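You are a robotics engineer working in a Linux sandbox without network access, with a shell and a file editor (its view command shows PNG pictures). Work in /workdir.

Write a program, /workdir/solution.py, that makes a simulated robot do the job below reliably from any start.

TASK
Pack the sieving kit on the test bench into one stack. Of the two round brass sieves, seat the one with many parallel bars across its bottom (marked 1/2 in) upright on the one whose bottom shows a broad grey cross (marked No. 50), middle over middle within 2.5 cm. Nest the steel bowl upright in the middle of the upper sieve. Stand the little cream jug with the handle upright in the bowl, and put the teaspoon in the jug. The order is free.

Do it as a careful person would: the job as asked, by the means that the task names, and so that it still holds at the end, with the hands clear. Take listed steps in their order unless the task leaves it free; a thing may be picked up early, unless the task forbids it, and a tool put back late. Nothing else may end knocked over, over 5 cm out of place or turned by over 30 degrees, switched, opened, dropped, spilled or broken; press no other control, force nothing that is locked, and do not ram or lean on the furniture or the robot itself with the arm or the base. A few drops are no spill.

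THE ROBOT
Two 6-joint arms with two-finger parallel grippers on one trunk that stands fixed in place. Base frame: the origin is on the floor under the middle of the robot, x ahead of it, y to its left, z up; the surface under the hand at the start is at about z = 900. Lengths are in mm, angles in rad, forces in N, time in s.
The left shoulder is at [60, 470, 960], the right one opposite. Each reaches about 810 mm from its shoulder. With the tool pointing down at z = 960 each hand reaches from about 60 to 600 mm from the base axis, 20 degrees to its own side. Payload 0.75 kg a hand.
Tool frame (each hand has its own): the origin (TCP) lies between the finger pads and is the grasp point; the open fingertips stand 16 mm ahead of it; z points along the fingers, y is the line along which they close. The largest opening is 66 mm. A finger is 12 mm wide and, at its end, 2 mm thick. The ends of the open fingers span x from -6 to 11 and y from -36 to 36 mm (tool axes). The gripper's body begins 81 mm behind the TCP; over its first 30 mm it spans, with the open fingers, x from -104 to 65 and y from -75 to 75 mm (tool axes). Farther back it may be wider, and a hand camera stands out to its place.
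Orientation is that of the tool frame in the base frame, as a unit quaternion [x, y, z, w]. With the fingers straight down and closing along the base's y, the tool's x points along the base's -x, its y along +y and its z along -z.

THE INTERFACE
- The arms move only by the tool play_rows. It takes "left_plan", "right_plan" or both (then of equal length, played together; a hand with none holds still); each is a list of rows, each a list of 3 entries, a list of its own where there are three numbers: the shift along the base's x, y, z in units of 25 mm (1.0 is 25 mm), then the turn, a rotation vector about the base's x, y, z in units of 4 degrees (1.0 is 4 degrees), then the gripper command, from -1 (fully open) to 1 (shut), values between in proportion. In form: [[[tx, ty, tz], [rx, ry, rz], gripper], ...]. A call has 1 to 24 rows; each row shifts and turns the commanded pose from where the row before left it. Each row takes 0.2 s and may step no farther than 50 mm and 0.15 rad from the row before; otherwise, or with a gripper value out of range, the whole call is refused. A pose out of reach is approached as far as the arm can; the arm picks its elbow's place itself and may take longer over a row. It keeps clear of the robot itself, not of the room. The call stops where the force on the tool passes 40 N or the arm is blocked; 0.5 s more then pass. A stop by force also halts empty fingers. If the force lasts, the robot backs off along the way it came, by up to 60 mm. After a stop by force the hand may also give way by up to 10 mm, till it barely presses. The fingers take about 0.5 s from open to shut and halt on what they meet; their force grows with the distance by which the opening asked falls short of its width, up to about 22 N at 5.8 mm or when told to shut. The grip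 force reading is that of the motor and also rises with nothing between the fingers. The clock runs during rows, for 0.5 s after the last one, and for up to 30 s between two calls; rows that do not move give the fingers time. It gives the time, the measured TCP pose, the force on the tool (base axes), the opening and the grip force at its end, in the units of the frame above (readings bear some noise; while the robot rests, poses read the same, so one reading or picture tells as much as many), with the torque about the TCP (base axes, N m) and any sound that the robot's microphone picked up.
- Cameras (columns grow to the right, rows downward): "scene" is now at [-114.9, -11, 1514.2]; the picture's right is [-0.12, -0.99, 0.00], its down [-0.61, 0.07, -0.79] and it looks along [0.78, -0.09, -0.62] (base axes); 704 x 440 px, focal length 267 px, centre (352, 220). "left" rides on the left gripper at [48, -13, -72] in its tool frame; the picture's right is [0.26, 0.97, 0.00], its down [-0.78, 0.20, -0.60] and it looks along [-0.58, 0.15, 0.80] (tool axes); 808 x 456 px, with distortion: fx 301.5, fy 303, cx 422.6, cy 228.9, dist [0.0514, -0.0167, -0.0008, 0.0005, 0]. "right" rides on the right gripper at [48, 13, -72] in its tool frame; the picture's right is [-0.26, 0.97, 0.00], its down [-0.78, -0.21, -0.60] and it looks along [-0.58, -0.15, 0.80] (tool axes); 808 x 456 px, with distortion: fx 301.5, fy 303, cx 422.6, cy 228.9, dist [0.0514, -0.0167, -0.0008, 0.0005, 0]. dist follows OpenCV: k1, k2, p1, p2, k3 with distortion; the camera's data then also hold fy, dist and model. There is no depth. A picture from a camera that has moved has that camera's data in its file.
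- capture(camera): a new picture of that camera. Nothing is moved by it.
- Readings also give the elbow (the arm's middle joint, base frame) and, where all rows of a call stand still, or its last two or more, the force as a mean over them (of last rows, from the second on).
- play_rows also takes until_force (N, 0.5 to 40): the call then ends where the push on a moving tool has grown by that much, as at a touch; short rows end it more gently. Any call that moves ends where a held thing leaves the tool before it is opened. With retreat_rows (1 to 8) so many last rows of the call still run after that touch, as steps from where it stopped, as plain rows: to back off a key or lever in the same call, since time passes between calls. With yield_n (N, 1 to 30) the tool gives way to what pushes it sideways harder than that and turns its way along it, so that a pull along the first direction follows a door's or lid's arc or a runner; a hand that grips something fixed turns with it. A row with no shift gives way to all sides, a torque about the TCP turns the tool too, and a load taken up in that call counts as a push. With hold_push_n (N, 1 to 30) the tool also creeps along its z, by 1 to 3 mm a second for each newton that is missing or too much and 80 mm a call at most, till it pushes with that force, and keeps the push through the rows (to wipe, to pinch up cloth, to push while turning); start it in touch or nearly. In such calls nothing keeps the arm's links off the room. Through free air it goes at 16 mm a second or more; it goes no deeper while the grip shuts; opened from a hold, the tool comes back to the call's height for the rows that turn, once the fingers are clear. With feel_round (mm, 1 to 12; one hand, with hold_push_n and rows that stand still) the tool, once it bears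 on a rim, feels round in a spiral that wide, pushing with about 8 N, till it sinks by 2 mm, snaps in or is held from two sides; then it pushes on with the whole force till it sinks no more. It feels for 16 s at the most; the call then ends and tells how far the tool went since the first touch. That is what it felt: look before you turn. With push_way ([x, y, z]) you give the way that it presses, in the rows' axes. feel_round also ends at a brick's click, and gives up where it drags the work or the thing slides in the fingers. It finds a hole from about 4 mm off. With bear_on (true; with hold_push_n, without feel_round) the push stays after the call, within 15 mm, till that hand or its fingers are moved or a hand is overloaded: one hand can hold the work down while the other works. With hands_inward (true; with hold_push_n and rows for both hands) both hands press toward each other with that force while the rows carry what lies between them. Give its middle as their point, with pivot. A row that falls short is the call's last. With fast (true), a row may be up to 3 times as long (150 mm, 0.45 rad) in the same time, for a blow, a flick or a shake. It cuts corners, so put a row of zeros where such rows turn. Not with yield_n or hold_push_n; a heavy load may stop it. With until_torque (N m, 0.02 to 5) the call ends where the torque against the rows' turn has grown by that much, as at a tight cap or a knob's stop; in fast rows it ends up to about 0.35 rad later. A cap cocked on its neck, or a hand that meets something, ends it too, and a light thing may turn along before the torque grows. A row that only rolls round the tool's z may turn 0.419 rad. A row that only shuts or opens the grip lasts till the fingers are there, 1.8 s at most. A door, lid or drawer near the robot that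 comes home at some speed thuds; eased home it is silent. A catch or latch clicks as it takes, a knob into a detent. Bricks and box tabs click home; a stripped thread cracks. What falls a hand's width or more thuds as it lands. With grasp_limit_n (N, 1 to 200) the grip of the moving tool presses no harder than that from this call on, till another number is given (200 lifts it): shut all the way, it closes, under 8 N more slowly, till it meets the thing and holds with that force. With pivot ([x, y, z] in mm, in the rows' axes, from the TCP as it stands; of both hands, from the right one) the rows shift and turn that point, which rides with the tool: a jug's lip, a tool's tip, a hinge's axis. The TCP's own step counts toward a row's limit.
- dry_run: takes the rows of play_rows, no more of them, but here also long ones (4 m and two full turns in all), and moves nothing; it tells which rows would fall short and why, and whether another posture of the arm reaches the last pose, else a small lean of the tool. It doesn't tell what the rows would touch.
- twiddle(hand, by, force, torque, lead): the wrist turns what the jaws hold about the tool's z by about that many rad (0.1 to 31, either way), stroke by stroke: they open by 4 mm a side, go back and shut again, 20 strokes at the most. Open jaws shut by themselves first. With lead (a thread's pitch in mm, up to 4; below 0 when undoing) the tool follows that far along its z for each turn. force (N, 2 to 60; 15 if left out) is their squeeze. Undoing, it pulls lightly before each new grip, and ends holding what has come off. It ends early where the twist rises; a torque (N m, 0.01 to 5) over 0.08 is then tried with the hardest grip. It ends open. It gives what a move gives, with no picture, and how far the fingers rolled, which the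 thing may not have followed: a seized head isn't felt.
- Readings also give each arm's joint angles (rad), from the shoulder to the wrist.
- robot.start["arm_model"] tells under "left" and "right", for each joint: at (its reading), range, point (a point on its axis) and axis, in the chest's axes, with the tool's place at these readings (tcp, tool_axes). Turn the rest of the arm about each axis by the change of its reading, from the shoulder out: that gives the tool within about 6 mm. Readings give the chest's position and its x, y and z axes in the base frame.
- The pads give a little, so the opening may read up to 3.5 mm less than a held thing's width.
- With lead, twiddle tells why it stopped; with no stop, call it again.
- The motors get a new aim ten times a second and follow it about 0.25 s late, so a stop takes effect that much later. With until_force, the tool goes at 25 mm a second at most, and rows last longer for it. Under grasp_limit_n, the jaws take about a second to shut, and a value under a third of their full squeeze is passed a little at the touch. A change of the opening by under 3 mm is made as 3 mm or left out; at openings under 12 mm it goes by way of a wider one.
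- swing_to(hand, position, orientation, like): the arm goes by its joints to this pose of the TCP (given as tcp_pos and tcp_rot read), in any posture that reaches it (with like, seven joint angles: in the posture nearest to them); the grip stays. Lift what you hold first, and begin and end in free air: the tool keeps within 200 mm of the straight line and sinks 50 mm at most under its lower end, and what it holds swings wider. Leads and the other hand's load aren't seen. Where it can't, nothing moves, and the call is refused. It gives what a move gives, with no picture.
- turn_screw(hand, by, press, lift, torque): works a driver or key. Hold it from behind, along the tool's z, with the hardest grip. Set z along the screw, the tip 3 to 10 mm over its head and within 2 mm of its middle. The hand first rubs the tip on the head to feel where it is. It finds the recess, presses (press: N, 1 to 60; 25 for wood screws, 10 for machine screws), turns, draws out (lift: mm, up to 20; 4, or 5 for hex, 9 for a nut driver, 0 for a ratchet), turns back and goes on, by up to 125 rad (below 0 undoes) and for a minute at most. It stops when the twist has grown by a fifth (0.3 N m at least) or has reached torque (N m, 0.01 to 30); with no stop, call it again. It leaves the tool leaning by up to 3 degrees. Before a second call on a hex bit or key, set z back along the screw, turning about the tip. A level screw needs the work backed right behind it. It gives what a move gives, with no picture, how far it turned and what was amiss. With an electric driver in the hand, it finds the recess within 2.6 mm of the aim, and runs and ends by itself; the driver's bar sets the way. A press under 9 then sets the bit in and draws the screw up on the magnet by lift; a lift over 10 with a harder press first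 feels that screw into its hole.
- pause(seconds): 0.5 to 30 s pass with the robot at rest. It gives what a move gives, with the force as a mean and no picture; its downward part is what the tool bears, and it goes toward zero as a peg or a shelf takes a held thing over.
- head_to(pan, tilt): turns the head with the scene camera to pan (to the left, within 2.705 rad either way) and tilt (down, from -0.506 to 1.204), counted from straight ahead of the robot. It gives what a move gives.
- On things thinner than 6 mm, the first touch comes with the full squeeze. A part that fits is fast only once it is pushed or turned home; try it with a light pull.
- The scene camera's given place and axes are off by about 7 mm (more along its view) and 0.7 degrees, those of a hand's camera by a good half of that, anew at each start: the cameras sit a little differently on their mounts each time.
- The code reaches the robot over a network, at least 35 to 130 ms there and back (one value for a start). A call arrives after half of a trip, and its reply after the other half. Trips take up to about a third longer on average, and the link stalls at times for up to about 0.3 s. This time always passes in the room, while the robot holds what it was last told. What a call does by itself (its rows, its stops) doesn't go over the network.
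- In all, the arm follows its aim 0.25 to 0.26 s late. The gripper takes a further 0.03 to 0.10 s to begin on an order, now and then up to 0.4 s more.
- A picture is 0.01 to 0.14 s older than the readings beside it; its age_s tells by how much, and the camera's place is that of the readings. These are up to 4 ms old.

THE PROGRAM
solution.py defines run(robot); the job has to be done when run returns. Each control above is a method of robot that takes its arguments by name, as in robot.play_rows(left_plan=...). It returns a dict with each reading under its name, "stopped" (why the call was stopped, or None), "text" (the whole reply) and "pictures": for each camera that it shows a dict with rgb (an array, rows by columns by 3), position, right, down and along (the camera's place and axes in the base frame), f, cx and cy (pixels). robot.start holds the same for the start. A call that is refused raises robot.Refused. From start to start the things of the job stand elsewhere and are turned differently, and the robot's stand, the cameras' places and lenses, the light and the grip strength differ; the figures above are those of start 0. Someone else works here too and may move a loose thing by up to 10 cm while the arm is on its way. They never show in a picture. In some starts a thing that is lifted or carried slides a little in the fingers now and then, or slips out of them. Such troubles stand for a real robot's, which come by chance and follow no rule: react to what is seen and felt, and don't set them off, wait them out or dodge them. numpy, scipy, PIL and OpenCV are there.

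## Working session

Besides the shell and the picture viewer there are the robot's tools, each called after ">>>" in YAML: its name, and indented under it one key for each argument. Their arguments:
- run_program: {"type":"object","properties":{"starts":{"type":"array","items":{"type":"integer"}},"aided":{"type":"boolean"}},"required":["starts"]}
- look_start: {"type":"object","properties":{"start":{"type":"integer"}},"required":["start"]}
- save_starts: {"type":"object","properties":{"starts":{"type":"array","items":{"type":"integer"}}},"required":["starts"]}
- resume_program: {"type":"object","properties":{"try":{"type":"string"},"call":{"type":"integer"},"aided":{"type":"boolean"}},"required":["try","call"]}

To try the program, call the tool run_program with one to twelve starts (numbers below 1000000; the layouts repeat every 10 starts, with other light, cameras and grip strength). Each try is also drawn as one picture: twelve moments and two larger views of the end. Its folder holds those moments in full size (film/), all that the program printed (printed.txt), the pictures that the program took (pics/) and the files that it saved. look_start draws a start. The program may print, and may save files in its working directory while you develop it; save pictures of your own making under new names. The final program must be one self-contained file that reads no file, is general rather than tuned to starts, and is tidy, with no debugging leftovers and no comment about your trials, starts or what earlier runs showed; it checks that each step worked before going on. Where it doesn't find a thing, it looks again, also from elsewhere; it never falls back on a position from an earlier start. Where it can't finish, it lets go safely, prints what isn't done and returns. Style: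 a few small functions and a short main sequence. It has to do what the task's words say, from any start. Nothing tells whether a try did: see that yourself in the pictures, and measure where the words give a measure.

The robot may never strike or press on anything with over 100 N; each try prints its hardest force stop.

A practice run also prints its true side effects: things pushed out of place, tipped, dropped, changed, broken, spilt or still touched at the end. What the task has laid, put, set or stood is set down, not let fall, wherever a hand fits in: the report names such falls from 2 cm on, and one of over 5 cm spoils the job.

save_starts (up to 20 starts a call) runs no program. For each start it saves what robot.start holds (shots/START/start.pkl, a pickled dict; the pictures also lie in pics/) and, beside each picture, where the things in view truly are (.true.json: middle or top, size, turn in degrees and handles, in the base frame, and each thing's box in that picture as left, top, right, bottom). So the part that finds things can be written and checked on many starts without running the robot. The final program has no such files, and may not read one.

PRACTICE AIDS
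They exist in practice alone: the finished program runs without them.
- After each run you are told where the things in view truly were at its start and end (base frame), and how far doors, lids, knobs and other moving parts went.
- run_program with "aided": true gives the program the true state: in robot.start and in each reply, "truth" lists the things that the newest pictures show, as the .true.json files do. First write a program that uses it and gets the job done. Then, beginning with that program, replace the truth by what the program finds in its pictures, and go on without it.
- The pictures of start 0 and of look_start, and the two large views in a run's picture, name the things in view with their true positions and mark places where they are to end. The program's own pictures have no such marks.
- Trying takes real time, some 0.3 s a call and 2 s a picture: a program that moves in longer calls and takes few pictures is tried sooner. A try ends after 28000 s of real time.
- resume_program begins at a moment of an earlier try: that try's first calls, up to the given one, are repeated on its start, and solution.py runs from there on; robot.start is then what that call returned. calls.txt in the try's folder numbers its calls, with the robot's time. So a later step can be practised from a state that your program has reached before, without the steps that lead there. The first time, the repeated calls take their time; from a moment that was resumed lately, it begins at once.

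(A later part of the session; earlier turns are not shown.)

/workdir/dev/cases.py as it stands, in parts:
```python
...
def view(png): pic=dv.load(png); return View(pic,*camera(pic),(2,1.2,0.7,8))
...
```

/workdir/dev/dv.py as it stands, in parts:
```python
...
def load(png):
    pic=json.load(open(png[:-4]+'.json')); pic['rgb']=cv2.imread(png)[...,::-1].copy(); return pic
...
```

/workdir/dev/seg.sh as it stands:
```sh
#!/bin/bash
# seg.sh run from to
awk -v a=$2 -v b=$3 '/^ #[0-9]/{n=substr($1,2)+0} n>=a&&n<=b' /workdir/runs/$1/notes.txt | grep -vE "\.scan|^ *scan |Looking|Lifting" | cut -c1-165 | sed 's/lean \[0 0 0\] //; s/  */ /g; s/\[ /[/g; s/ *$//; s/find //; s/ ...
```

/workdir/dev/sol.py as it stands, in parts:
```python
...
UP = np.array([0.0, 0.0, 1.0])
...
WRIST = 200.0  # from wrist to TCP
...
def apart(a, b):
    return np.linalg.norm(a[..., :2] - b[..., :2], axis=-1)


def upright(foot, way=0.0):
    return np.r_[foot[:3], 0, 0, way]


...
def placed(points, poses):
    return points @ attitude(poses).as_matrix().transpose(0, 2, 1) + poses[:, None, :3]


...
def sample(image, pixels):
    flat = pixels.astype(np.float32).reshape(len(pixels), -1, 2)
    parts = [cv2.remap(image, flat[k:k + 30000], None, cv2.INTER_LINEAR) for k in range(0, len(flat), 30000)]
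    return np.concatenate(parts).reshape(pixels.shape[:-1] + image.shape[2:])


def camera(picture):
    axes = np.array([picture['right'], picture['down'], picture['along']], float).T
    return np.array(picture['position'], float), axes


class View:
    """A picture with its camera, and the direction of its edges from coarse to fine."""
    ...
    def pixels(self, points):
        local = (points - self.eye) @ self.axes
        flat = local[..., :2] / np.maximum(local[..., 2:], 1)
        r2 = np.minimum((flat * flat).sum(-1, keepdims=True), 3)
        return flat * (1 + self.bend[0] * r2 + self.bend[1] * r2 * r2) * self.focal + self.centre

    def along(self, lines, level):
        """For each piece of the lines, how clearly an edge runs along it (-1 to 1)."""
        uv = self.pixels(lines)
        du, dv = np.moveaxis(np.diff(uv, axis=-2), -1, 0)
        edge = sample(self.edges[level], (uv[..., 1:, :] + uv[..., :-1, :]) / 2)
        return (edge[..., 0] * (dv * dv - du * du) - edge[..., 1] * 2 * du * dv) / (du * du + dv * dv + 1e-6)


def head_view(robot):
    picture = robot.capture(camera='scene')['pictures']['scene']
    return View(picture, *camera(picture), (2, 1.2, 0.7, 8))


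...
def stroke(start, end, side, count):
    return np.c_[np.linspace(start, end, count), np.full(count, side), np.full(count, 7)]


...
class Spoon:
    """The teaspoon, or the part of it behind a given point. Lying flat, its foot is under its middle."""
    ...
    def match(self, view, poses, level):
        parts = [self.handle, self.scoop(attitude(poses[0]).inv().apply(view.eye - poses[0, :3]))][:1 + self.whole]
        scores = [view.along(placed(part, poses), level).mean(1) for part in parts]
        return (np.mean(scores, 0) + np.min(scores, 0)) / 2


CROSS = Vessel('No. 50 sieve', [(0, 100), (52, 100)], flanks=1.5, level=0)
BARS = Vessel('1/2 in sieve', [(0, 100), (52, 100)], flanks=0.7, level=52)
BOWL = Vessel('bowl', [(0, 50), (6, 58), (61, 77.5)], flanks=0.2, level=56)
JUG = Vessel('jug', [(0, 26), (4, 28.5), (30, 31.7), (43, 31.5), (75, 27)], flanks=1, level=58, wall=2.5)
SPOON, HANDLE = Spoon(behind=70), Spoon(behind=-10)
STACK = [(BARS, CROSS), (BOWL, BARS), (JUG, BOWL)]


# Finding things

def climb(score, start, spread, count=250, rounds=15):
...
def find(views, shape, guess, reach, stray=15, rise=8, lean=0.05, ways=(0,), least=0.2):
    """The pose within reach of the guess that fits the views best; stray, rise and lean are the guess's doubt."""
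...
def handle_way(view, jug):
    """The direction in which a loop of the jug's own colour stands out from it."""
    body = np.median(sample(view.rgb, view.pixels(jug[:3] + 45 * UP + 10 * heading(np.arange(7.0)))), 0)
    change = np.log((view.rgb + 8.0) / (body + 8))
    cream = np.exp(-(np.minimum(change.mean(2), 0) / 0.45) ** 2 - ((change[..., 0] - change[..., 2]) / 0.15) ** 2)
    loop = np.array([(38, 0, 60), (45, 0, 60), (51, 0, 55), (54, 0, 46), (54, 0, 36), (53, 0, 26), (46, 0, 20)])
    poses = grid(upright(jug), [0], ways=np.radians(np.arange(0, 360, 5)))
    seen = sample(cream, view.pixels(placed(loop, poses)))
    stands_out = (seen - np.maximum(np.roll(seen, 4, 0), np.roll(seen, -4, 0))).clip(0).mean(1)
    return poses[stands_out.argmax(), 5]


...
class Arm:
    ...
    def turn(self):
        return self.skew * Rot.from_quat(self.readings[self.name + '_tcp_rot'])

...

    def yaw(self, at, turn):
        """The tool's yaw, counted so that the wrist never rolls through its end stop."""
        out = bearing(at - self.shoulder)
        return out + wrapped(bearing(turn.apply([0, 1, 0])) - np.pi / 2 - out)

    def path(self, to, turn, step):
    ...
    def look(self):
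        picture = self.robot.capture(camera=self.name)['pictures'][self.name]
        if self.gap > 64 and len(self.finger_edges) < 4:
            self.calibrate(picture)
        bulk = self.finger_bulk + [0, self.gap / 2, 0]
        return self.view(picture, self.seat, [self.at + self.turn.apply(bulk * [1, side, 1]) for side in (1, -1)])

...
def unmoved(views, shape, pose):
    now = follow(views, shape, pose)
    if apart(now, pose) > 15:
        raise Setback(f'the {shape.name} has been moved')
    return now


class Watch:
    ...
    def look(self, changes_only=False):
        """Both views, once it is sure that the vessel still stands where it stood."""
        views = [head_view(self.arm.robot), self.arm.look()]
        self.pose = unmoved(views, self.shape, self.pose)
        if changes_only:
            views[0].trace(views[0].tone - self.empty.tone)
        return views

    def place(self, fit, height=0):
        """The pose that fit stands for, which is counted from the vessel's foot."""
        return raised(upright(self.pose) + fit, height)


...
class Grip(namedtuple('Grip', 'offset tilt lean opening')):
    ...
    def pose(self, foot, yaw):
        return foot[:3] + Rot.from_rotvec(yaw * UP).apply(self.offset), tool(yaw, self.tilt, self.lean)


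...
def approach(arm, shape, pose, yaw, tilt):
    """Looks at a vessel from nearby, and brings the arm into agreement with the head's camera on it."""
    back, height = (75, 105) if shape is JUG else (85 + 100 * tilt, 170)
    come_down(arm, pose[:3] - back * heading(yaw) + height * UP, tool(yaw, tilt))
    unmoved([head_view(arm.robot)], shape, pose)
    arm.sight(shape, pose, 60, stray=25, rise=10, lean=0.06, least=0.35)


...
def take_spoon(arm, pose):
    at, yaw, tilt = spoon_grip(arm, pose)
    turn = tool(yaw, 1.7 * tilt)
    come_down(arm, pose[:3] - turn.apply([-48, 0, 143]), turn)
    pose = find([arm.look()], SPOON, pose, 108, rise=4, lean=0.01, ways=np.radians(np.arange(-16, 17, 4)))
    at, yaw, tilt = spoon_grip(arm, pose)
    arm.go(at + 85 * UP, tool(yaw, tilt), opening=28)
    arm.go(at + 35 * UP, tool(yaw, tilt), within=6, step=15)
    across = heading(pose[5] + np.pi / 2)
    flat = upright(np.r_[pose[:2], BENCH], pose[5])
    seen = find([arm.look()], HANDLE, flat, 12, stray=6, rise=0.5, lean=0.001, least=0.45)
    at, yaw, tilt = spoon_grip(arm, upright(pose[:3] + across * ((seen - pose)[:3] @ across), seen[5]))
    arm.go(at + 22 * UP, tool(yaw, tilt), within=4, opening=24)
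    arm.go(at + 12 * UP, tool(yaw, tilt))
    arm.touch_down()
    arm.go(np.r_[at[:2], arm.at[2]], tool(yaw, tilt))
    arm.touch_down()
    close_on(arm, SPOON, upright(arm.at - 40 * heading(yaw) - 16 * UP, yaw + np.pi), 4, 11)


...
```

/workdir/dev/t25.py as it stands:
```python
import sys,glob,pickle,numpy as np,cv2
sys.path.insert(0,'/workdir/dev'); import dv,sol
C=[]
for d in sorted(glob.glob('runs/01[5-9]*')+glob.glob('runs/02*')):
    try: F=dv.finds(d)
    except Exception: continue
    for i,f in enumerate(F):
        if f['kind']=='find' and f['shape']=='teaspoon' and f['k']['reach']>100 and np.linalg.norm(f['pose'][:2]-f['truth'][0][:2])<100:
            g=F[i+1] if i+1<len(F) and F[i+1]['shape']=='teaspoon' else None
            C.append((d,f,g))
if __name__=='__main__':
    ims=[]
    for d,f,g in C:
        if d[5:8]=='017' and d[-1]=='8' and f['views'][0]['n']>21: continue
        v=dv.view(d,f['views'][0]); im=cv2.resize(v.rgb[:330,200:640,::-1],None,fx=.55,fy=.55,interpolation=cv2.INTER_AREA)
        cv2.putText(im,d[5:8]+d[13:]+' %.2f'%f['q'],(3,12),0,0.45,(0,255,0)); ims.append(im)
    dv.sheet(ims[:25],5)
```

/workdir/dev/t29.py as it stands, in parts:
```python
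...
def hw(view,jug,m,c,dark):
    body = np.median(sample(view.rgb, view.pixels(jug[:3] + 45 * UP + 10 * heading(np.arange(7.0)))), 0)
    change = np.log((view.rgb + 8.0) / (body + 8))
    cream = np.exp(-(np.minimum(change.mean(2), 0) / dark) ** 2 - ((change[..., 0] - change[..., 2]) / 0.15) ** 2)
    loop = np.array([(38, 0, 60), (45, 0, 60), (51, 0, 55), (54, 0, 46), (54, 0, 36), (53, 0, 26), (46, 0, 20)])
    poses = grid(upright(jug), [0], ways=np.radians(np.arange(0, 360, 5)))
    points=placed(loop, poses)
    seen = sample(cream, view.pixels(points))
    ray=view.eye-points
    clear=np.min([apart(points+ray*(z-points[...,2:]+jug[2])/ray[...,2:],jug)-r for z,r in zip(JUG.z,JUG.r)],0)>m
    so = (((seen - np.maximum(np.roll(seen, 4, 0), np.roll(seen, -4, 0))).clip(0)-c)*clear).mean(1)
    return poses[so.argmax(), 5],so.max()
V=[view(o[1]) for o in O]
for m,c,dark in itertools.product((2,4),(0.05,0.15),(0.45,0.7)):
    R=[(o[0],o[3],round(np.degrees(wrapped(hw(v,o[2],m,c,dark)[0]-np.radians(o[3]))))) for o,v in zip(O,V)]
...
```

```bash
cd /workdir; python3 - <<'E'
s=open('dev/t29.py').read()
s=s.replace("    clear=np.min([apart(points+ray*(z-points[...,2:]+jug[2])/ray[...,2:],jug)-r for z,r in zip(JUG.z,JUG.r)],0)>m","    ray=view.eye-jug[:3]; ray/=np.linalg.norm(ray)\n    clear=np.min([np.linalg.norm(np.cross(points-jug[:3]-z*UP,ray),axis=-1) for z in (25,42,58)],0)>m")
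s=s.replace("(2,4),(0.05,0.15),(0.45,0.7)","(35,36,38),(0.15,0.2,0.25),(0.45,)")
s+="print([(o[0],o[3],round(np.degrees(hw(v,o[2],36,.2,.45)[0])),round(float(hw(v,o[2],36,.2,.45)[1]),2)) for o,v in zip(O,V) if abs(o[3])>15])"
open('dev/t29.py','w').write(s)
E
python3 dev/t29.py | cut -c1-700
```

```text
35 0.15 0.45 150 [1. 6.] [('S7', 4.0, -49), ('016.0#328', 0.0, -30), ('020.7#125', 4.0, -39), ('016.0#272', 0.0, -30), ('016.0#387', 0.0, -30), ('017.7#142', 4.0, -44), ('017.7#272', 4.0, -49), ('020.7#91', 4.0, -39)] 8
35 0.2 0.45 150 [1. 5.] [('S7', 4.0, -49), ('016.0#328', 0.0, -30), ('020.7#125', 4.0, -39), ('016.0#272', 0.0, -30), ('016.0#387', 0.0, -30), ('017.7#142', 4.0, -44), ('020.7#91', 4.0, -39)] 7
35 0.25 0.45 150 [1. 5.] [('S7', 4.0, -49), ('016.0#328', 0.0, -30), ('020.7#4', 4.0, -39), ('020.7#125', 4.0, -39), ('024.48#77', 0.0, -30), ('S37', 4.0, -39), ('016.0#272', 0.0, -30), ('016.0#387', 0.0, -30)] 10
36 0.15 0.45 150 [1. 5.] [('016.0#328', 0.0, -30), ('016.0#272', 0.0, -30), ('016.0#387', 0.0, -30)] 3
36 0.2 0.45 150 [1. 5.] [('016.0#328', 0.0, -30), ('016.0#272', 0.0, -30), ('016.0#387', 0.0, -30)] 3
36 0.25 0.45 150 [1. 5.] [('016.0#328', 0.0, -30), ('016.0#272', 0.0, -30), ('016.0#387', 0.0, -30)] 3
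38 0.15 0.45 150 [0. 4.] [] 0
38 0.2 0.45 150 [0. 4.] [] 0
38 0.25 0.45 150 [0. 4.] [('S31', 3.0, -48)] 1
[('S12', 98.0, 95, 0.25), ('S32', 98.0, 95, 0.16), ('016.1#133', 17.0, 15, 0.16), ('017.2#4', 98.0, 95, 0.09), ('017.2#113', 97.0, 95, 0.25), ('020.42#79', 98.0, 95, 0.16), ('020.42#138', 98.0, 95, 0.14), ('S2', 98.0, 95, 0.09), ('S22', 98.0, 100, 0.14), ('017.2#81', 97.0, 95, 0.25), ('017.2#133', 97.0, 90, 0.16), ('020.42#4', 98.0, 95, 0.16), ('020.42#102', 98.0, 95, 0.21), ('020.42#171', 98.0, 95, 0.14)]
```

```bash
cd /workdir; python3 - <<'E'
s=open('dev/sol.py').read()
def rep(a,b):
    global s
    assert s.count(a)==1,(s.count(a),a); s=s.replace(a,b)
rep('''        return (np.mean(scores, 0) + np.min(scores, 0)) / 2

''','''        return (np.mean(scores, 0) + np.min(scores, 0)) / 2


class LyingSpoon(Spoon):
    """On the bench the handle has the same grey on both sides, which tells it from the wall of a sieve."""

    def match(self, view, poses, level):
        sides = np.array([sample(view.tone, view.pixels(placed(stroke(-66, 10, side, 8), poses))) for side in (12, -12)])
        warmth = sides[..., :1] - sides[..., 2:]
        unlike = np.abs(sides[0] - sides[1]) / 2 + 2 * np.abs(warmth[0] - warmth[1]) + np.abs(warmth).mean(0) / 2
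        return super().match(view, poses, level) - unlike.mean((1, 2))

''')
rep("SPOON, HANDLE = Spoon(behind=70), Spoon(behind=-10)","SPOON, HANDLE, LYING = Spoon(behind=70), Spoon(behind=-10), LyingSpoon(behind=70)")
rep("    pose = find([arm.look()], SPOON, pose, 108, rise=4, lean=0.01, ways=np.radians(np.arange(-16, 17, 4)))",
    "    pose = find([arm.look()], LYING, pose, 108, rise=4, lean=0.01, ways=np.radians(np.arange(-16, 17, 4)), least=0.12)")
rep('''    """The direction in which a loop of the jug's own colour stands out from it."""''','''    """The direction in which a loop of the jug's own colour stands out from it, else one in which the jug hides it."""''')
rep('''    seen = sample(cream, view.pixels(placed(loop, poses)))
    stands_out = (seen - np.maximum(np.roll(seen, 4, 0), np.roll(seen, -4, 0))).clip(0).mean(1)
    return poses[stands_out.argmax(), 5]
''','''    points = placed(loop, poses)
    seen = sample(cream, view.pixels(points))
    stands_out = (seen - np.maximum(np.roll(seen, 4, 0), np.roll(seen, -4, 0))).clip(0) - 0.2
    clear = np.min([view.beside(points, jug[:3] + height * UP) for height in (25, 42, 58)], 0) > 38
    return poses[(stands_out * clear).sum(1).argmax(), 5]
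''')
rep('''    def along(self, lines, level):''','''    def beside(self, points, place):
        """How far the points lie from the line of sight to a place."""
        return np.linalg.norm(np.cross(points - place, place - self.eye), axis=-1) / np.linalg.norm(place - self.eye)

    def along(self, lines, level):''')
rep('''    def yaw(self, at, turn):''','''    def hides(self, view, pose):
        wrist = self.at - self.turn.apply(WRIST * UP)
        links = np.r_[np.linspace(self.at, wrist, 9)[2:], np.linspace(wrist, self.readings[self.name + '_elbow'], 9)]
        return view.beside(links, pose[:3] + 40 * UP).min() < 70

    def yaw(self, at, turn):''')
rep('''    unmoved([head_view(arm.robot)], shape, pose)
''','''    view = head_view(arm.robot)
    if not arm.hides(view, pose):
        unmoved([view], shape, pose)
''')
open('dev/sol.py','w').write(s)
E
cat > dev/t30.py <<'E'
import sys,numpy as np
sys.path.insert(0,'/workdir/dev'); import dv,sol
from t25 import C
for d,f,g in C[int(sys.argv[1])::2]:
    v=dv.view(d,f['views'][0]); R={}
    bf=sol.best_fit
    def b(*a): R['r']=bf(*a); return R['r']
    sol.best_fit=b
    p=sol.find([v],sol.LYING,f['guess'],**dict(f['k'],least=-1)); sol.best_fit=bf
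    print(d[5:8]+d[13:],'%.2f'%R['r'][1],(p-f['pose'])[:3].round().astype(int),round(np.degrees((p-f['pose'])[5])),end='; ')
if sys.argv[1]=='0':
  for n in('020','049','078'):
    pic=dv.load('runs/023_start48/pics/%s_right.png'%n); v=sol.View(pic,*sol.camera(pic),(6,3,1.2,18))
    print(n,[sol.find([v],s,sol.upright([410,-165,900]),108,rise=8,lean=.03,ways=np.radians(np.arange(-16,17,4)),least=-1).round(2) for s in(sol.SPOON,sol.LYING)])
E
export OMP_NUM_THREADS=1; (python3 dev/t30.py 0 > /tmp/o0 & python3 dev/t30.py 1 > /tmp/o1; wait); cat /tmp/o1 /tmp/o0 | sed 's/  */ /g'
```

```text
016t0 0.39 [0 0 0] -1; 016t3 0.56 [0 0 1] 0; 017t7 0.42 [ 0 0 -1] -1; 017t7 0.47 [0 0 0] 0; 017t8 0.22 [ 22 -54 4] 10; 017t8 0.22 [ 18 -58 -2] 11; 017t8 0.24 [ 36 -63 -2] 19; 018t4 0.34 [ 0 0 -1] 0; 018t4 0.32 [-1 0 3] 0; 018t6 0.45 [0 0 0] -1; 018t8 0.21 [-1 -5 1] -5; 020t41 0.33 [ 0 0 -1] -1; 020t43 0.35 [-1 0 1] 0; 024t44 0.33 [0 0 0] 0; 024t48 0.24 [0 0 0] 0; 015t0 0.34 [0 0 4] 0; 016t1 0.40 [0 0 1] 0; 017t2 0.39 [0 1 0] -1; 017t7 0.55 [0 0 0] 0; 017t8 0.21 [ 32 -52 1] 15; 017t8 0.28 [ 42 -59 -4] 13; 017t8 0.24 [ 21 -58 2] 11; 017t9 0.28 [0 0 2] -1; 018t4 0.40 [ 1 0 -1] 0; 018t5 0.44 [ 1 0 -1] 0; 018t7 0.40 [-1 1 -5] 0; 020t40 0.37 [0 1 2] 0; 020t42 0.38 [0 0 0] 0; 020t7 0.43 [-5 1 -3] 0; 024t44 0.31 [0 0 1] 0; 020 [array([ 4.1405e+02, -1.7895e+02, 9.0264e+02, 0.0000e+00, -1.0000e-02,
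 8.0000e-02]), array([ 4.1135e+02, -1.8090e+02, 8.9318e+02, 0.0000e+00, 1.0000e-02,
 5.0000e-02])]
049 [array([ 4.1588e+02, -1.7998e+02, 9.0062e+02, 0.0000e+00, 1.0000e-02,
 6.0000e-02]), array([ 4.1066e+02, -1.8109e+02, 8.9395e+02, -1.0000e-02, 1.0000e-02,
 5.0000e-02])]
078 [array([ 4.1357e+02, -1.7902e+02, 9.0342e+02, 0.0000e+00, -1.0000e-02,
 8.0000e-02]), array([ 4.1324e+02, -1.7930e+02, 9.0336e+02, -0.0000e+00, -1.0000e-02,
 8.0000e-02])]
```

>>> run_program:
  starts: [54,58,50,51,52,53]
  aided: true

```text
start 54: the program ran to its end; ended at 206 s after 154 calls; force stops 0; side effects: none; picture: runs/025_start54/film.png
truly, at the start (base frame, mm): test sieve middle [530.0, 260.0, 926.0], turned 0.0 degrees; test sieve middle [496.0, 23.0, 926.0], turned -87.0 degrees; weighing bowl middle [545.0, -297.0, 930.0], turned 0.0 degrees; creamer jug middle [512.0, -200.0, 937.0], turned 0.0 degrees; teaspoon middle [469.0, -138.0, 907.0], turned 180.0 degrees; pan of damp stone middle [510.0, 490.0, 952.0], turned -87.0 degrees; pan of damp stone middle [510.0, 490.0, 917.0], turned -90.0 degrees; tin of asphalt binder middle [510.0, 660.0, 927.0], turned 0.0 degrees; sample cup middle [660.0, 490.0, 955.0], turned 0.0 degrees; asphalt core middle [510.0, 770.0, 931.0], turned 0.0 degrees; sample oven power switch middle [606.0, 715.0, 957.0], turned to -12.0 degrees (shut -12.0, open 12.0)
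truly, at the end (base frame, mm): test sieve middle [488.0, 21.0, 978.0], turned -38.0 degrees; test sieve middle [496.0, 23.0, 926.0], turned -87.0 degrees; weighing bowl middle [491.0, 25.0, 986.0], turned 14.0 degrees; creamer jug middle [493.0, 32.0, 997.0], turned 38.0 degrees; teaspoon middle [486.0, 46.0, 1028.0], turned -103.0 degrees; pan of damp stone middle [510.0, 490.0, 952.0], turned -87.0 degrees; pan of damp stone middle [510.0, 490.0, 917.0], turned -90.0 degrees; tin of asphalt binder middle [510.0, 660.0, 927.0], turned 0.0 degrees
truly, parts that move: sample oven power switch turns from -12 (shut) to 12 (open) degrees: -12 at the start, -12 to -12 on the way, -12 at the end; hot plate dial turns from 0 (shut) to 140 (open) degrees: 0 at the start, 0 to 0 on the way, 0 at the end; gauge plunger slides from 0 (shut) to 75 (open) mm: -0 at the start, -0 to -0 on the way, -0 at the end; bench balance tare key slides from 0 (shut) to 3 (open) mm: -0 at the start, -0 to -0 on the way, -0 at the end; bags drawer slides from 0 (shut) to 368 (open) mm: 0 at the start, 0 to 0 on the way, 0 at the end; discs drawer slides from 0 (shut) to 368 (open) mm: 0 at the start, 0 to 0 on the way, 0 at the end

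start 58: the program ran to its end; ended at 388 s after 283 calls; force stops 0; side effects: none; picture: runs/025_start58/film.png
truly, at the start (base frame, mm): test sieve middle [422.0, 214.0, 926.0], turned -94.0 degrees; test sieve middle [395.0, -25.0, 926.0], turned -95.0 degrees; weighing bowl middle [389.0, -426.0, 930.0], turned -84.0 degrees; creamer jug middle [412.0, -250.0, 937.0], turned 0.0 degrees; teaspoon middle [410.0, -165.0, 907.0], turned 0.0 degrees; pan of damp stone middle [410.0, 440.0, 952.0], turned -87.0 degrees; pan of damp stone middle [410.0, 440.0, 917.0], turned -90.0 degrees; tin of asphalt binder middle [410.0, 610.0, 927.0], turned 0.0 degrees; sample cup middle [560.0, 440.0, 955.0], turned 0.0 degrees; sample oven power switch middle [506.0, 665.0, 957.0], turned to -12.0 degrees (shut -12.0, open 12.0); asphalt core middle [410.0, 720.0, 931.0], turned 0.0 degrees; sample oven door middle [495.0, 773.0, 1137.0], turned to 0.0 degrees (shut 0.0, open 110.0); gauge plunger middle [655.0, -100.0, 1093.0], slid to -0.0 (shut 0.0, open 75.0); bench balance tare key middle [549.0, -455.0, 938.0], slid to -0.0 (shut 0.0, open 3.0)
truly, at the end (base frame, mm): test sieve middle [389.0, -29.0, 978.0], turned -111.0 degrees; test sieve middle [395.0, -25.0, 926.0], turned -95.0 degrees; weighing bowl middle [386.0, -24.0, 986.0], turned -34.0 degrees; creamer jug middle [387.0, -30.0, 997.0], turned -99.0 degrees; pan of damp stone middle [410.0, 440.0, 952.0], turned -87.0 degrees; pan of damp stone middle [410.0, 440.0, 917.0], turned -90.0 degrees; tin of asphalt binder middle [410.0, 610.0, 927.0], turned 0.0 degrees; asphalt core middle [410.0, 720.0, 931.0], turned 0.0 degrees; sample cup middle [560.0, 440.0, 955.0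], turned 0.0 degrees; bench balance tare key middle [549.0, -455.0, 938.0], slid to -0.0 (shut 0.0, open 3.0); sample oven power switch middle [506.0, 665.0, 957.0], turned to -12.0 degrees (shut -12.0, open 12.0); sample oven door middle [495.0, 773.0, 1137.0], turned to 0.0 degrees (shut 0.0, open 110.0)
truly, parts that move: sample oven power switch turns from -12 (shut) to 12 (open) degrees: -12 at the start, -12 to -12 on the way, -12 at the end; sample oven door turns from 0 (shut) to 110 (open) degrees: 0 at the start, 0 to 0 on the way, 0 at the end; gauge plunger slides from 0 (shut) to 75 (open) mm: -0 at the start, -0 to -0 on the way, -0 at the end; bench balance tare key slides from 0 (shut) to 3 (open) mm: -0 at the start, -0 to -0 on the way, -0 at the end; hot plate dial turns from 0 (shut) to 140 (open) degrees: 0 at the start, 0 to 0 on the way, 0 at the end; bags drawer slides from 0 (shut) to 368 (open) mm: 0 at the start, 0 to 0 on the way, 0 at the end
['#135 ng left the tool; the commanded pose is now the measured one', '#151 the jug is not to be seen', '#163 the jug is not to be seen', '#175 the jug is not to be seen', '#189 the jug is not to be seen', '#201 the jug is not to be seen', '#213 the jug is not to be seen', '#232 ng left the tool; the commanded pose is now the measured one', '#245 the jug has been moved']

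start 50: the program ran to its end; ended at 219 s after 158 calls; force stops 0; side effects: none; picture: runs/025_start50/film.png
truly, at the start (base frame, mm): test sieve middle [447.0, 255.0, 926.0], turned 179.0 degrees; test sieve middle [450.0, 13.0, 926.0], turned 0.0 degrees; weighing bowl middle [445.0, -297.0, 930.0], turned 0.0 degrees; creamer jug middle [412.0, -200.0, 937.0], turned 0.0 degrees; teaspoon middle [410.0, -115.0, 907.0], turned 0.0 degrees; pan of damp stone middle [410.0, 490.0, 952.0], turned -87.0 degrees; pan of damp stone middle [410.0, 490.0, 917.0], turned -90.0 degrees; tin of asphalt binder middle [410.0, 660.0, 927.0], turned 0.0 degrees; sample cup middle [560.0, 490.0, 955.0], turned 0.0 degrees; asphalt core middle [410.0, 770.0, 931.0], turned 0.0 degrees; bench balance tare key middle [549.0, -405.0, 938.0], slid to -0.0 (shut 0.0, open 3.0); gauge plunger middle [655.0, -50.0, 1093.0], slid to -0.0 (shut 0.0, open 75.0); sample oven door middle [495.0, 823.0, 1137.0], turned to 0.0 degrees (shut 0.0, open 110.0); hot plate dial middle [584.0, 235.0, 939.0], turned to 0.0 degrees (shut 0.0, open 140.0)
truly, at the end (base frame, mm): test sieve middle [447.0, 12.0, 978.0], turned 153.0 degrees; test sieve middle [450.0, 13.0, 926.0], turned 0.0 degrees; weighing bowl middle [447.0, 17.0, 986.0], turned 14.0 degrees; creamer jug middle [451.0, 22.0, 997.0], turned 48.0 degrees; teaspoon middle [445.0, 28.0, 1022.0], turned -104.0 degrees; pan of damp stone middle [410.0, 490.0, 952.0], turned -87.0 degrees; pan of damp stone middle [410.0, 490.0, 917.0], turned -90.0 degrees; tin of asphalt binder middle [410.0, 660.0, 927.0], turned 0.0 degrees; sample cup middle [560.0, 490.0, 955.0], turned 0.0 degrees; bench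 balance tare key middle [549.0, -405.0, 938.0], slid to -0.0 (shut 0.0, open 3.0); sample oven door middle [495.0, 823.0, 1137.0], turned to 0.0 degrees (shut 0.0, open 110.0)
truly, parts that move: bench balance tare key slides from 0 (shut) to 3 (open) mm: -0 at the start, -0 to -0 on the way, -0 at the end; gauge plunger slides from 0 (shut) to 75 (open) mm: -0 at the start, -0 to -0 on the way, -0 at the end; sample oven door turns from 0 (shut) to 110 (open) degrees: 0 at the start, 0 to 0 on the way, 0 at the end; hot plate dial turns from 0 (shut) to 140 (open) degrees: 0 at the start, 0 to 0 on the way, 0 at the end; bags drawer slides from 0 (shut) to 368 (open) mm: 0 at the start, 0 to 0 on the way, 0 at the end; sample oven power switch turns from -12 (shut) to 12 (open) degrees: -12 at the start, -12 to -12 on the way, -12 at the end

start 51: the program ran to its end; ended at 224 s after 156 calls; force stops 0; side effects: none; picture: runs/025_start51/film.png
truly, at the start (base frame, mm): test sieve middle [427.0, 249.0, 926.0], turned 179.0 degrees; test sieve middle [430.0, 30.0, 926.0], turned 0.0 degrees; weighing bowl middle [400.0, -377.0, 930.0], turned -115.0 degrees; creamer jug middle [381.0, -224.0, 937.0], turned 3.0 degrees; teaspoon middle [410.0, -115.0, 907.0], turned 0.0 degrees; pan of damp stone middle [410.0, 490.0, 952.0], turned -87.0 degrees; pan of damp stone middle [410.0, 490.0, 917.0], turned -90.0 degrees; tin of asphalt binder middle [410.0, 660.0, 927.0], turned 0.0 degrees; sample cup middle [560.0, 490.0, 955.0], turned 0.0 degrees; sample oven power switch middle [506.0, 715.0, 957.0], turned to -12.0 degrees (shut -12.0, open 12.0); gauge plunger middle [655.0, -50.0, 1093.0], slid to -0.0 (shut 0.0, open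 75.0); asphalt core middle [410.0, 770.0, 931.0], turned 0.0 degrees; bench balance tare key middle [549.0, -405.0, 938.0], slid to -0.0 (shut 0.0, open 3.0); sample oven door middle [495.0, 823.0, 1137.0], turned to 0.0 degrees (shut 0.0, open 110.0); hot plate dial middle [584.0, 235.0, 939.0], turned to 0.0 degrees (shut 0.0, open 140.0)
truly, at the end (base frame, mm): test sieve middle [425.0, 29.0, 978.0], turned 162.0 degrees; test sieve middle [430.0, 30.0, 926.0], turned 0.0 degrees; weighing bowl middle [427.0, 31.0, 986.0], turned -84.0 degrees; creamer jug middle [430.0, 41.0, 997.0], turned 51.0 degrees; teaspoon middle [425.0, 46.0, 1022.0], turned -99.0 degrees; pan of damp stone middle [410.0, 490.0, 952.0], turned -87.0 degrees; pan of damp stone middle [410.0, 490.0, 917.0], turned -90.0 degrees; tin of asphalt binder middle [410.0, 660.0, 927.0], turned 0.0 degrees; sample cup middle [560.0, 490.0, 955.0], turned 0.0 degrees; bench balance tare key middle [549.0, -405.0, 938.0], slid to -0.0 (shut 0.0, open 3.0); asphalt core middle [410.0, 770.0, 931.0], turned 0.0 degrees; sample oven door middle [495.0, 823.0, 1137.0], turned to 0.0 degrees (shut 0.0, open 110.0)
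truly, parts that move: sample oven power switch turns from -12 (shut) to 12 (open) degrees: -12 at the start, -12 to -12 on the way, -12 at the end; gauge plunger slides from 0 (shut) to 75 (open) mm: -0 at the start, -0 to -0 on the way, -0 at the end; bench balance tare key slides from 0 (shut) to 3 (open) mm: -0 at the start, -0 to -0 on the way, -0 at the end; sample oven door turns from 0 (shut) to 110 (open) degrees: 0 at the start, 0 to 0 on the way, 0 at the end; hot plate dial turns from 0 (shut) to 140 (open) degrees: 0 at the start, 0 to 0 on the way, 0 at the end; bags drawer slides from 0 (shut) to 368 (open) mm: 0 at the start, 0 to 0 on the way, 0 at the end

start 52: the program ran to its end; ended at 224 s after 159 calls; force stops 0; side effects: none; picture: runs/025_start52/film.png
truly, at the start (base frame, mm): test sieve middle [480.0, 210.0, 926.0], turned 0.0 degrees; test sieve middle [442.0, -18.0, 926.0], turned -85.0 degrees; weighing bowl middle [438.0, -396.0, 930.0], turned 172.0 degrees; creamer jug middle [394.0, -242.0, 937.0], turned 98.0 degrees; teaspoon middle [460.0, -165.0, 907.0], turned 0.0 degrees; pan of damp stone middle [460.0, 440.0, 952.0], turned -87.0 degrees; pan of damp stone middle [460.0, 440.0, 917.0], turned -90.0 degrees; tin of asphalt binder middle [460.0, 610.0, 927.0], turned 0.0 degrees; asphalt core middle [460.0, 720.0, 931.0], turned 0.0 degrees; sample cup middle [610.0, 440.0, 955.0], turned 0.0 degrees; sample oven power switch middle [556.0, 665.0, 957.0], turned to -12.0 degrees (shut -12.0, open 12.0); sample oven door middle [545.0, 773.0, 1137.0], turned to 0.0 degrees (shut 0.0, open 110.0); bench balance tare key middle [599.0, -455.0, 938.0], slid to -0.0 (shut 0.0, open 3.0); gauge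 plunger middle [705.0, -100.0, 1093.0], slid to -0.0 (shut 0.0, open 75.0)
truly, at the end (base frame, mm): test sieve middle [443.0, -19.0, 978.0], turned -50.0 degrees; test sieve middle [442.0, -18.0, 926.0], turned -85.0 degrees; weighing bowl middle [448.0, -20.0, 986.0], turned -152.0 degrees; creamer jug middle [448.0, -14.0, 997.0], turned 78.0 degrees; teaspoon middle [461.0, -14.0, 1026.0], turned -140.0 degrees; pan of damp stone middle [460.0, 440.0, 952.0], turned -87.0 degrees; pan of damp stone middle [460.0, 440.0, 917.0], turned -90.0 degrees; tin of asphalt binder middle [460.0, 610.0, 927.0], turned 0.0 degrees; asphalt core middle [460.0, 720.0, 931.0], turned 0.0 degrees; sample oven power switch middle [556.0, 665.0, 957.0], turned to -12.0 degrees (shut -12.0, open 12.0); sample cup middle [610.0, 440.0, 955.0], turned 0.0 degrees; sample oven door middle [545.0, 773.0, 1137.0], turned to 0.0 degrees (shut 0.0, open 110.0); bench balance tare key middle [599.0, -455.0, 938.0], slid to -0.0 (shut 0.0, open 3.0)
truly, parts that move: sample oven power switch turns from -12 (shut) to 12 (open) degrees: -12 at the start, -12 to -12 on the way, -12 at the end; sample oven door turns from 0 (shut) to 110 (open) degrees: 0 at the start, 0 to 0 on the way, 0 at the end; bench balance tare key slides from 0 (shut) to 3 (open) mm: -0 at the start, -0 to -0 on the way, -0 at the end; gauge plunger slides from 0 (shut) to 75 (open) mm: -0 at the start, -0 to -0 on the way, -0 at the end; hot plate dial turns from 0 (shut) to 140 (open) degrees: 0 at the start, 0 to 0 on the way, 0 at the end; bags drawer slides from 0 (shut) to 368 (open) mm: 0 at the start, 0 to 0 on the way, 0 at the end

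start 53: the program ran to its end; ended at 219 s after 156 calls; force stops 0; side effects: none; picture: runs/025_start53/film.png
truly, at the start (base frame, mm): test sieve middle [451.0, 265.0, 926.0], turned -89.0 degrees; test sieve middle [401.0, 28.0, 926.0], turned 98.0 degrees; weighing bowl middle [445.0, -297.0, 930.0], turned 0.0 degrees; creamer jug middle [412.0, -200.0, 937.0], turned 0.0 degrees; teaspoon middle [427.0, -114.0, 907.0], turned -2.0 degrees; pan of damp stone middle [410.0, 490.0, 952.0], turned -87.0 degrees; pan of damp stone middle [410.0, 490.0, 917.0], turned -90.0 degrees; tin of asphalt binder middle [410.0, 660.0, 927.0], turned 0.0 degrees; sample cup middle [560.0, 490.0, 955.0], turned 0.0 degrees; sample oven power switch middle [506.0, 715.0, 957.0], turned to -12.0 degrees (shut -12.0, open 12.0); gauge plunger middle [655.0, -50.0, 1093.0], slid to -0.0 (shut 0.0, open 75.0); asphalt core middle [410.0, 770.0, 931.0], turned 0.0 degrees; sample oven door middle [495.0, 823.0, 1137.0], turned to 0.0 degrees (shut 0.0, open 110.0); bench balance tare key middle [549.0, -405.0, 938.0], slid to -0.0 (shut 0.0, open 3.0); hot plate dial middle [584.0, 235.0, 939.0], turned to 0.0 degrees (shut 0.0, open 140.0)
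truly, at the end (base frame, mm): test sieve middle [397.0, 28.0, 978.0], turned -79.0 degrees; test sieve middle [401.0, 28.0, 926.0], turned 98.0 degrees; weighing bowl middle [400.0, 31.0, 986.0], turned 14.0 degrees; creamer jug middle [405.0, 39.0, 997.0], turned 51.0 degrees; teaspoon middle [401.0, 51.0, 1028.0], turned -84.0 degrees; pan of damp stone middle [410.0, 490.0, 952.0], turned -87.0 degrees; pan of damp stone middle [410.0, 490.0, 917.0], turned -90.0 degrees; tin of asphalt binder middle [410.0, 660.0, 927.0], turned 0.0 degrees; sample cup middle [560.0, 490.0, 955.0], turned 0.0 degrees; bench balance tare key middle [549.0, -405.0, 938.0], slid to -0.0 (shut 0.0, open 3.0); asphalt core middle [410.0, 770.0, 931.0], turned 0.0 degrees; sample oven door middle [495.0, 823.0, 1137.0], turned to 0.0 degrees (shut 0.0, open 110.0)
truly, parts that move: sample oven power switch turns from -12 (shut) to 12 (open) degrees: -12 at the start, -12 to -12 on the way, -12 at the end; gauge plunger slides from 0 (shut) to 75 (open) mm: -0 at the start, -0 to -0 on the way, -0 at the end; sample oven door turns from 0 (shut) to 110 (open) degrees: 0 at the start, 0 to 0 on the way, 0 at the end; bench balance tare key slides from 0 (shut) to 3 (open) mm: -0 at the start, -0 to -0 on the way, -0 at the end; hot plate dial turns from 0 (shut) to 140 (open) degrees: 0 at the start, 0 to 0 on the way, 0 at the end; bags drawer slides from 0 (shut) to 368 (open) mm: 0 at the start, 0 to 0 on the way, 0 at the end; discs drawer slides from 0 (shut) to 368 (open) mm: 0 at the start, 0 to 0 on the way, 0 at the end
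```

```bash
cd /workdir; cat /tmp/q.py | head -20; python3 /tmp/q.py 025_start58 110 290 spoon,jug | cut -c1-150; dev/seg.sh 025_start58 126 152 | cut -c1-140;  dev/seg.sh 025_start58 226 234| cut -c1-140
```

```text
import pickle,sys
d,a,b,key=sys.argv[1:5]
L=pickle.load(open('/workdir/runs/'+d+'/log.pkl','rb')); last=None
for n in range(int(a),min(int(b),len(L))):
    T=[(t['name'][:4],t['centre'],t['tilt'],t['yaw']) for t in (L[n][2].get('truth') or []) if any(k in t['name'] for k in key.split(','))]
    if T!=last: print(n,L[n][0],round(L[n][2].get('time',0),1),T)
    last=T
110 capture 0 [('crea', [412.0, -250.0, 937.0], 0, 0.0), ('teas', [415.0, -236.0, 967.0], 65, -129.0)]
134 play_rows 184.1 [('crea', [413.0, -249.0, 937.0], 0, 0.0), ('teas', [416.0, -236.0, 966.0], 65, -129.0)]
135 play_rows 186.9 [('crea', [339.0, -221.0, 943.0], 88, 54.0), ('teas', [134.0, -168.0, 53.0], 18, 24.0)]
149 capture 0 [('crea', [339.0, -221.0, 943.0], 88, 54.0)]
231 play_rows 312.6 [('crea', [339.0, -222.0, 943.0], 88, 55.0)]
232 play_rows 314.9 [('crea', [359.0, -227.0, 937.0], 0, -114.0)]
244 play_rows 333.8 [('crea', [409.0, -245.0, 937.0], 0, -113.0)]
245 capture 0 [('crea', [410.0, -245.0, 937.0], 0, -113.0)]
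246 play_rows 337.3 [('crea', [421.0, -249.0, 937.0], 0, -113.0)]
262 play_rows 356.5 [('crea', [421.0, -247.0, 937.0], 0, -112.0)]
263 play_rows 358.1 [('crea', [420.0, -245.0, 938.0], 0, -110.0)]
264 play_rows 360.7 [('crea', [425.0, -240.0, 1070.0], 2, -108.0)]
265 play_rows 361.6 [('crea', [419.0, -243.0, 1090.0], 0, -109.0)]
266 play_rows 365.2 [('crea', [372.0, -26.0, 1102.0], 1, -98.0)]
267 capture 0 [('crea', [372.0, -25.0, 1102.0], 1, -98.0)]
269 play_rows 368.2 [('crea', [384.0, -29.0, 1058.0], 4, -99.0)]
270 play_rows 369.4 [('crea', [387.0, -32.0, 1024.0], 5, -99.0)]
273 play_rows 372.0 [('crea', [387.0, -32.0, 1015.0], 4, -99.0)]
274 play_rows 375.4 [('crea', [388.0, -30.0, 999.0], 4, -98.0)]
277 play_rows 378.1 [('crea', [387.0, -30.0, 997.0], 0, -99.0)]
 #126 r d [3 0 -57] at [320 -269 1007] F [-1 0 7] gap 65.9
 [r128] jug q0.69 [403 -255 905] d[9 3 5] lean [-2 -2 0] ERR [5 -5 5] true [398 -250 900] tilt 0 yaw 0.0
 shift [-6. -6. -2.] skew [5.1 -0. -0. ]
 #129 r d [51 12 0] at [367 -260 1001] F [-9 -7 -1] gap 65.9
 [r130] jug q0.56 [394 -260 899] d[0 -2 -1] ERR [-4 -10 0] true [398 -250 900] tilt 0 yaw 0.0
 shift [-7. -4. -2.] skew [4.9 -0.3 0. ]
 #131 r d [10 1 -2] at [378 -260 999] F [-10 -7 -2] gap 65.9
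 #132 r d [12 3 -19] at [391 -255 982] F [-4 -2 5] gap 65.9
 #133 r d [11 0 -20] at [403 -255 963] F [-2 0 6] gap 65.9
 #134 r d [0 0 0] at [404 -255 963] F [-6 -6 2] gap 60.5
 #135 r d [0 0 150] at [405 -251 1071] F [0 -1 0] gap 0.0 the held thing left the tool; the commanded pose is now the [heard: thud]
!! SETBACK (stopped in row 9 (right hand): the held thing left the tool; the commanded pose is now the measured one,)
== survey []
 #136 l d [22 259 32] at [249 469 1163] F [-7 -1 -12] gap 65.9
== let_go [right]
 #137 r d [0 0 0] at [405 -251 1070] F [-1 1 0] gap 22.0
 #138 r d [0 0 30] at [405 -251 1095] F [-5 -4 -8] gap 22.0
 #139 r d [0 0 50] at [404 -253 1152] F [-9 -8 -10] gap 22.0
 #140 r d [-154 -217 8] at [258 -468 1163] F [10 0 8] gap 65.9
== stack [right, left, jug, bowl]
 #143 l d [-24 -261 -34] at [225 212 1127] F [-6 9 -7] gap 65.9
 [s144] bowl q0.75 [375 -28 956] d[0 0 0] ERR [-11 -4 1] true [386 -24 956] tilt 0 yaw -34.0
 [l145] bowl q0.76 [389 -12 952] d[14 16 -4] ERR [3 12 -3] true [386 -24 956] tilt 0 yaw -34.0
 shift [-14. -17. 4.] skew [-0.5 -2.4 -0. ]
 plan ((2, 0, 60), array([35., -20., 60.]))
 #146 r d [-8 270 -108] at [242 -200 1055] F [-1 -12 -5] gap 65.9
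 #147 r d [7 1 -50] at [248 -197 1009] F [-1 0 6] gap 65.9
 [r149] jug q0.42 [334 -218 910] d[15 7 10] lean [2 6 0] ERR [3 14 4] true [331 -232 906] tilt 88 yaw 54.0
 shift [-24. -4. -19.] skew [2.7 -5.8 0.2]
 #150 r d [68 -14 15] at [315 -215 1019] F [-6 -11 -3] gap 65.9
!! SETBACK (the jug is not to be seen,)
 [r151] jug q0.18 [336 -253 906] d[17 -28 6] ERR [5 -21 1] true [331 -232 906] tilt 88 yaw 54.0
== survey []
 #152 l d [25 260 31] at [250 466 1158] F [-8 0 -11] gap 65.9
 #226 r d [63 -17 -33] at [311 -210 979] F [-1 2 7] gap 65.9
 [r227] jug q0.23 [293 -221 896] d[-26 4 -4] lean [-1 0 0] ERR [-38 11 -9] true [331 -232 906] tilt 88 yaw 54.0
 shift [5. -9. 32.] skew [0.5 -8. 0.4]
 #228 r d [-19 3 -14] at [294 -209 965] F [1 -1 6] gap 65.9
 #229 r d [10 -3 -19] at [302 -212 945] F [0 1 6] gap 65.9
 #230 r d [15 -4 -17] at [317 -216 929] F [-1 2 7] gap 65.9
 #231 r d [0 0 0] at [318 -217 927] F [-5 -6 3] gap 55.1
 #232 r d [0 0 150] at [317 -218 997] F [2 2 2] gap 0.0 the held thing left the tool; the commanded pose is now the
!! SETBACK (stopped in row 7 (right hand): the held thing left the tool; the commanded pose is now the measured one,)
== survey []
 #233 l d [23 258 30] at [248 467 1160] F [-8 1 -11] gap 65.9
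== let_go [right]
 #234 r d [0 0 0] at [317 -218 996] F [1 2 1] gap 22.0
```

View /workdir/runs/025_start58/film.png

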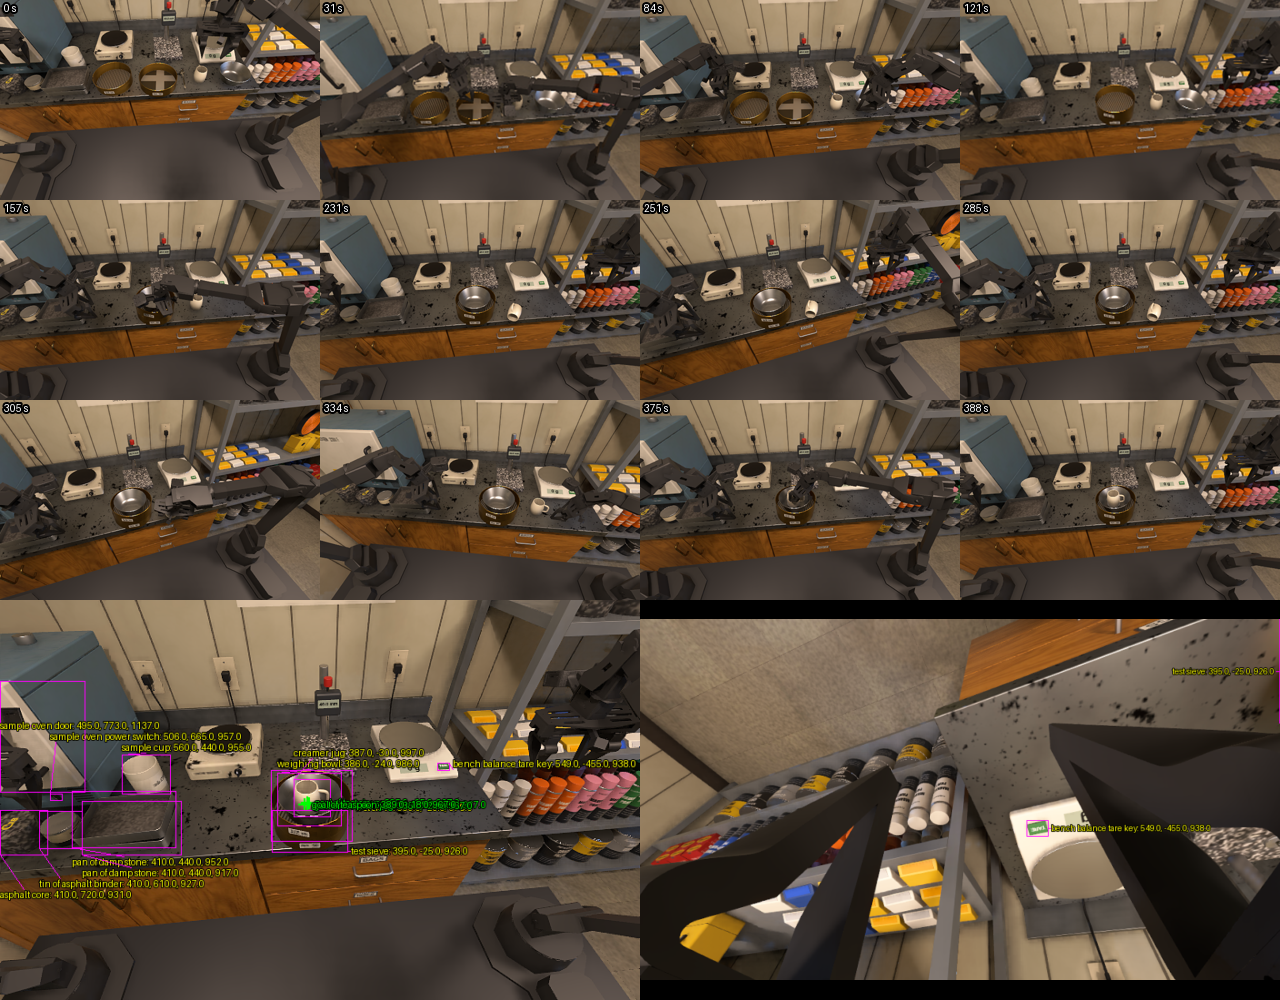

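```bash
cd /workdir; grep -nE "head_to" runs/025_start58/calls.txt | head -5; cat > dev/t31.py <<'E'
import sys,pickle,glob,numpy as np
from scipy.spatial.transform import Rotation as Rot
DOWN=Rot.from_quat([0,1,0,0])
for d in sorted(glob.glob('/workdir/runs/01[5-9]*')+glob.glob('/workdir/runs/0[2-9]*')) if len(sys.argv)==1 else sys.argv[1:]:
    try: L=pickle.load(open(d+'/log.pkl','rb'))
    except Exception: continue
    for n,c in enumerate(L):
        if c[0]=='play_rows' and 'left the tool' in (c[2].get('stopped') or ''):
            h='left' if 'left_plan' in c[1] else 'right'; a=L[n-1][2]
            T=lambda k:{t['name'][:4]+str(i if 'sieve' in t['name'] else ''):(t['centre'],t['tilt'],t['yaw']) for i,t in enumerate(L[k][2].get('truth') or []) if any(x in t['name'] for x in('jug','spoon','bowl','sieve'))}
            A,B=T(n-1),T(min(n+1,len(L)-1))
            print(d[-11:],n,'gap',a[h+'_finger_gap'],'rise',(np.array(c[2][h+'_tcp_pos'])-a[h+'_tcp_pos']).round(),np.degrees((Rot.from_quat(a[h+'_tcp_rot'])*DOWN.inv()).as_euler('ZXY')).round(),[(k,A[k],B.get(k)) for k in A if k in B and np.abs(np.array(A[k][0])-B[k][0]).max()>3])
E
python3 dev/t31.py | sed 's/\.0//g; s/  */ /g'
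```

```text
3:3 4.2 s head_to
54:54 75.9 s head_to
88:88 122.2 s head_to
120:120 169.9 s head_to
141:141 196.9 s head_to
/016_start1 126 gap 61 rise [-0. 1. 70.] [ 80. -0. -45.] []
/017_start7 102 gap 65.9 rise [-82. 443. 35.] [-68. 2. -29.] [('teas', ([461, -94, 908], 43, 19), ([463, -99, 907], 18, 20))]
020_start42 71 gap 2.9 rise [ 0. 0. 71.] [-80. 9. -2.] [('test0', ([478, 190, 939], 8, -12), ([475, 198, 926], 0, -11))]
020_start42 95 gap 4 rise [-0. 0. 73.] [-80. 8. -3.] [('test0', ([471, 197, 930], 2, -12), ([460, 200, 926], 0, -10))]
020_start42 185 gap 64.1 rise [ 5. 3. 135.] [ 40. 2. -37.] [('crea', ([399, -243, 938], 0, 96), ([393, -277, 25], 86, 89)), ('teas', ([414, -241, 967], 65, -135), ([376, -359, 8], 176, -168))]
022_start42 18 gap 61.9 rise [ 2. 1. 132.] [ 70. 4. -39.] [('crea', ([397, -241, 938], 0, 97), ([281, -211, 31], 88, -155)), ('teas', ([409, -243, 962], 58, -134), ([394, -420, 907], 16, 148))]
025_start58 135 gap 60.5 rise [ 2. 3. 108.] [ 10. -5. -34.] [('crea', ([413, -249, 937], 0, 0), ([339, -221, 943], 88, 54)), ('teas', ([416, -236, 966], 65, -129), ([134, -168, 53], 18, 24))]
025_start58 232 gap 55.1 rise [-1. -1. 70.] [-20. -3. -28.] [('crea', ([339, -222, 943], 88, 55), ([359, -227, 937], 0, -114))]
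```

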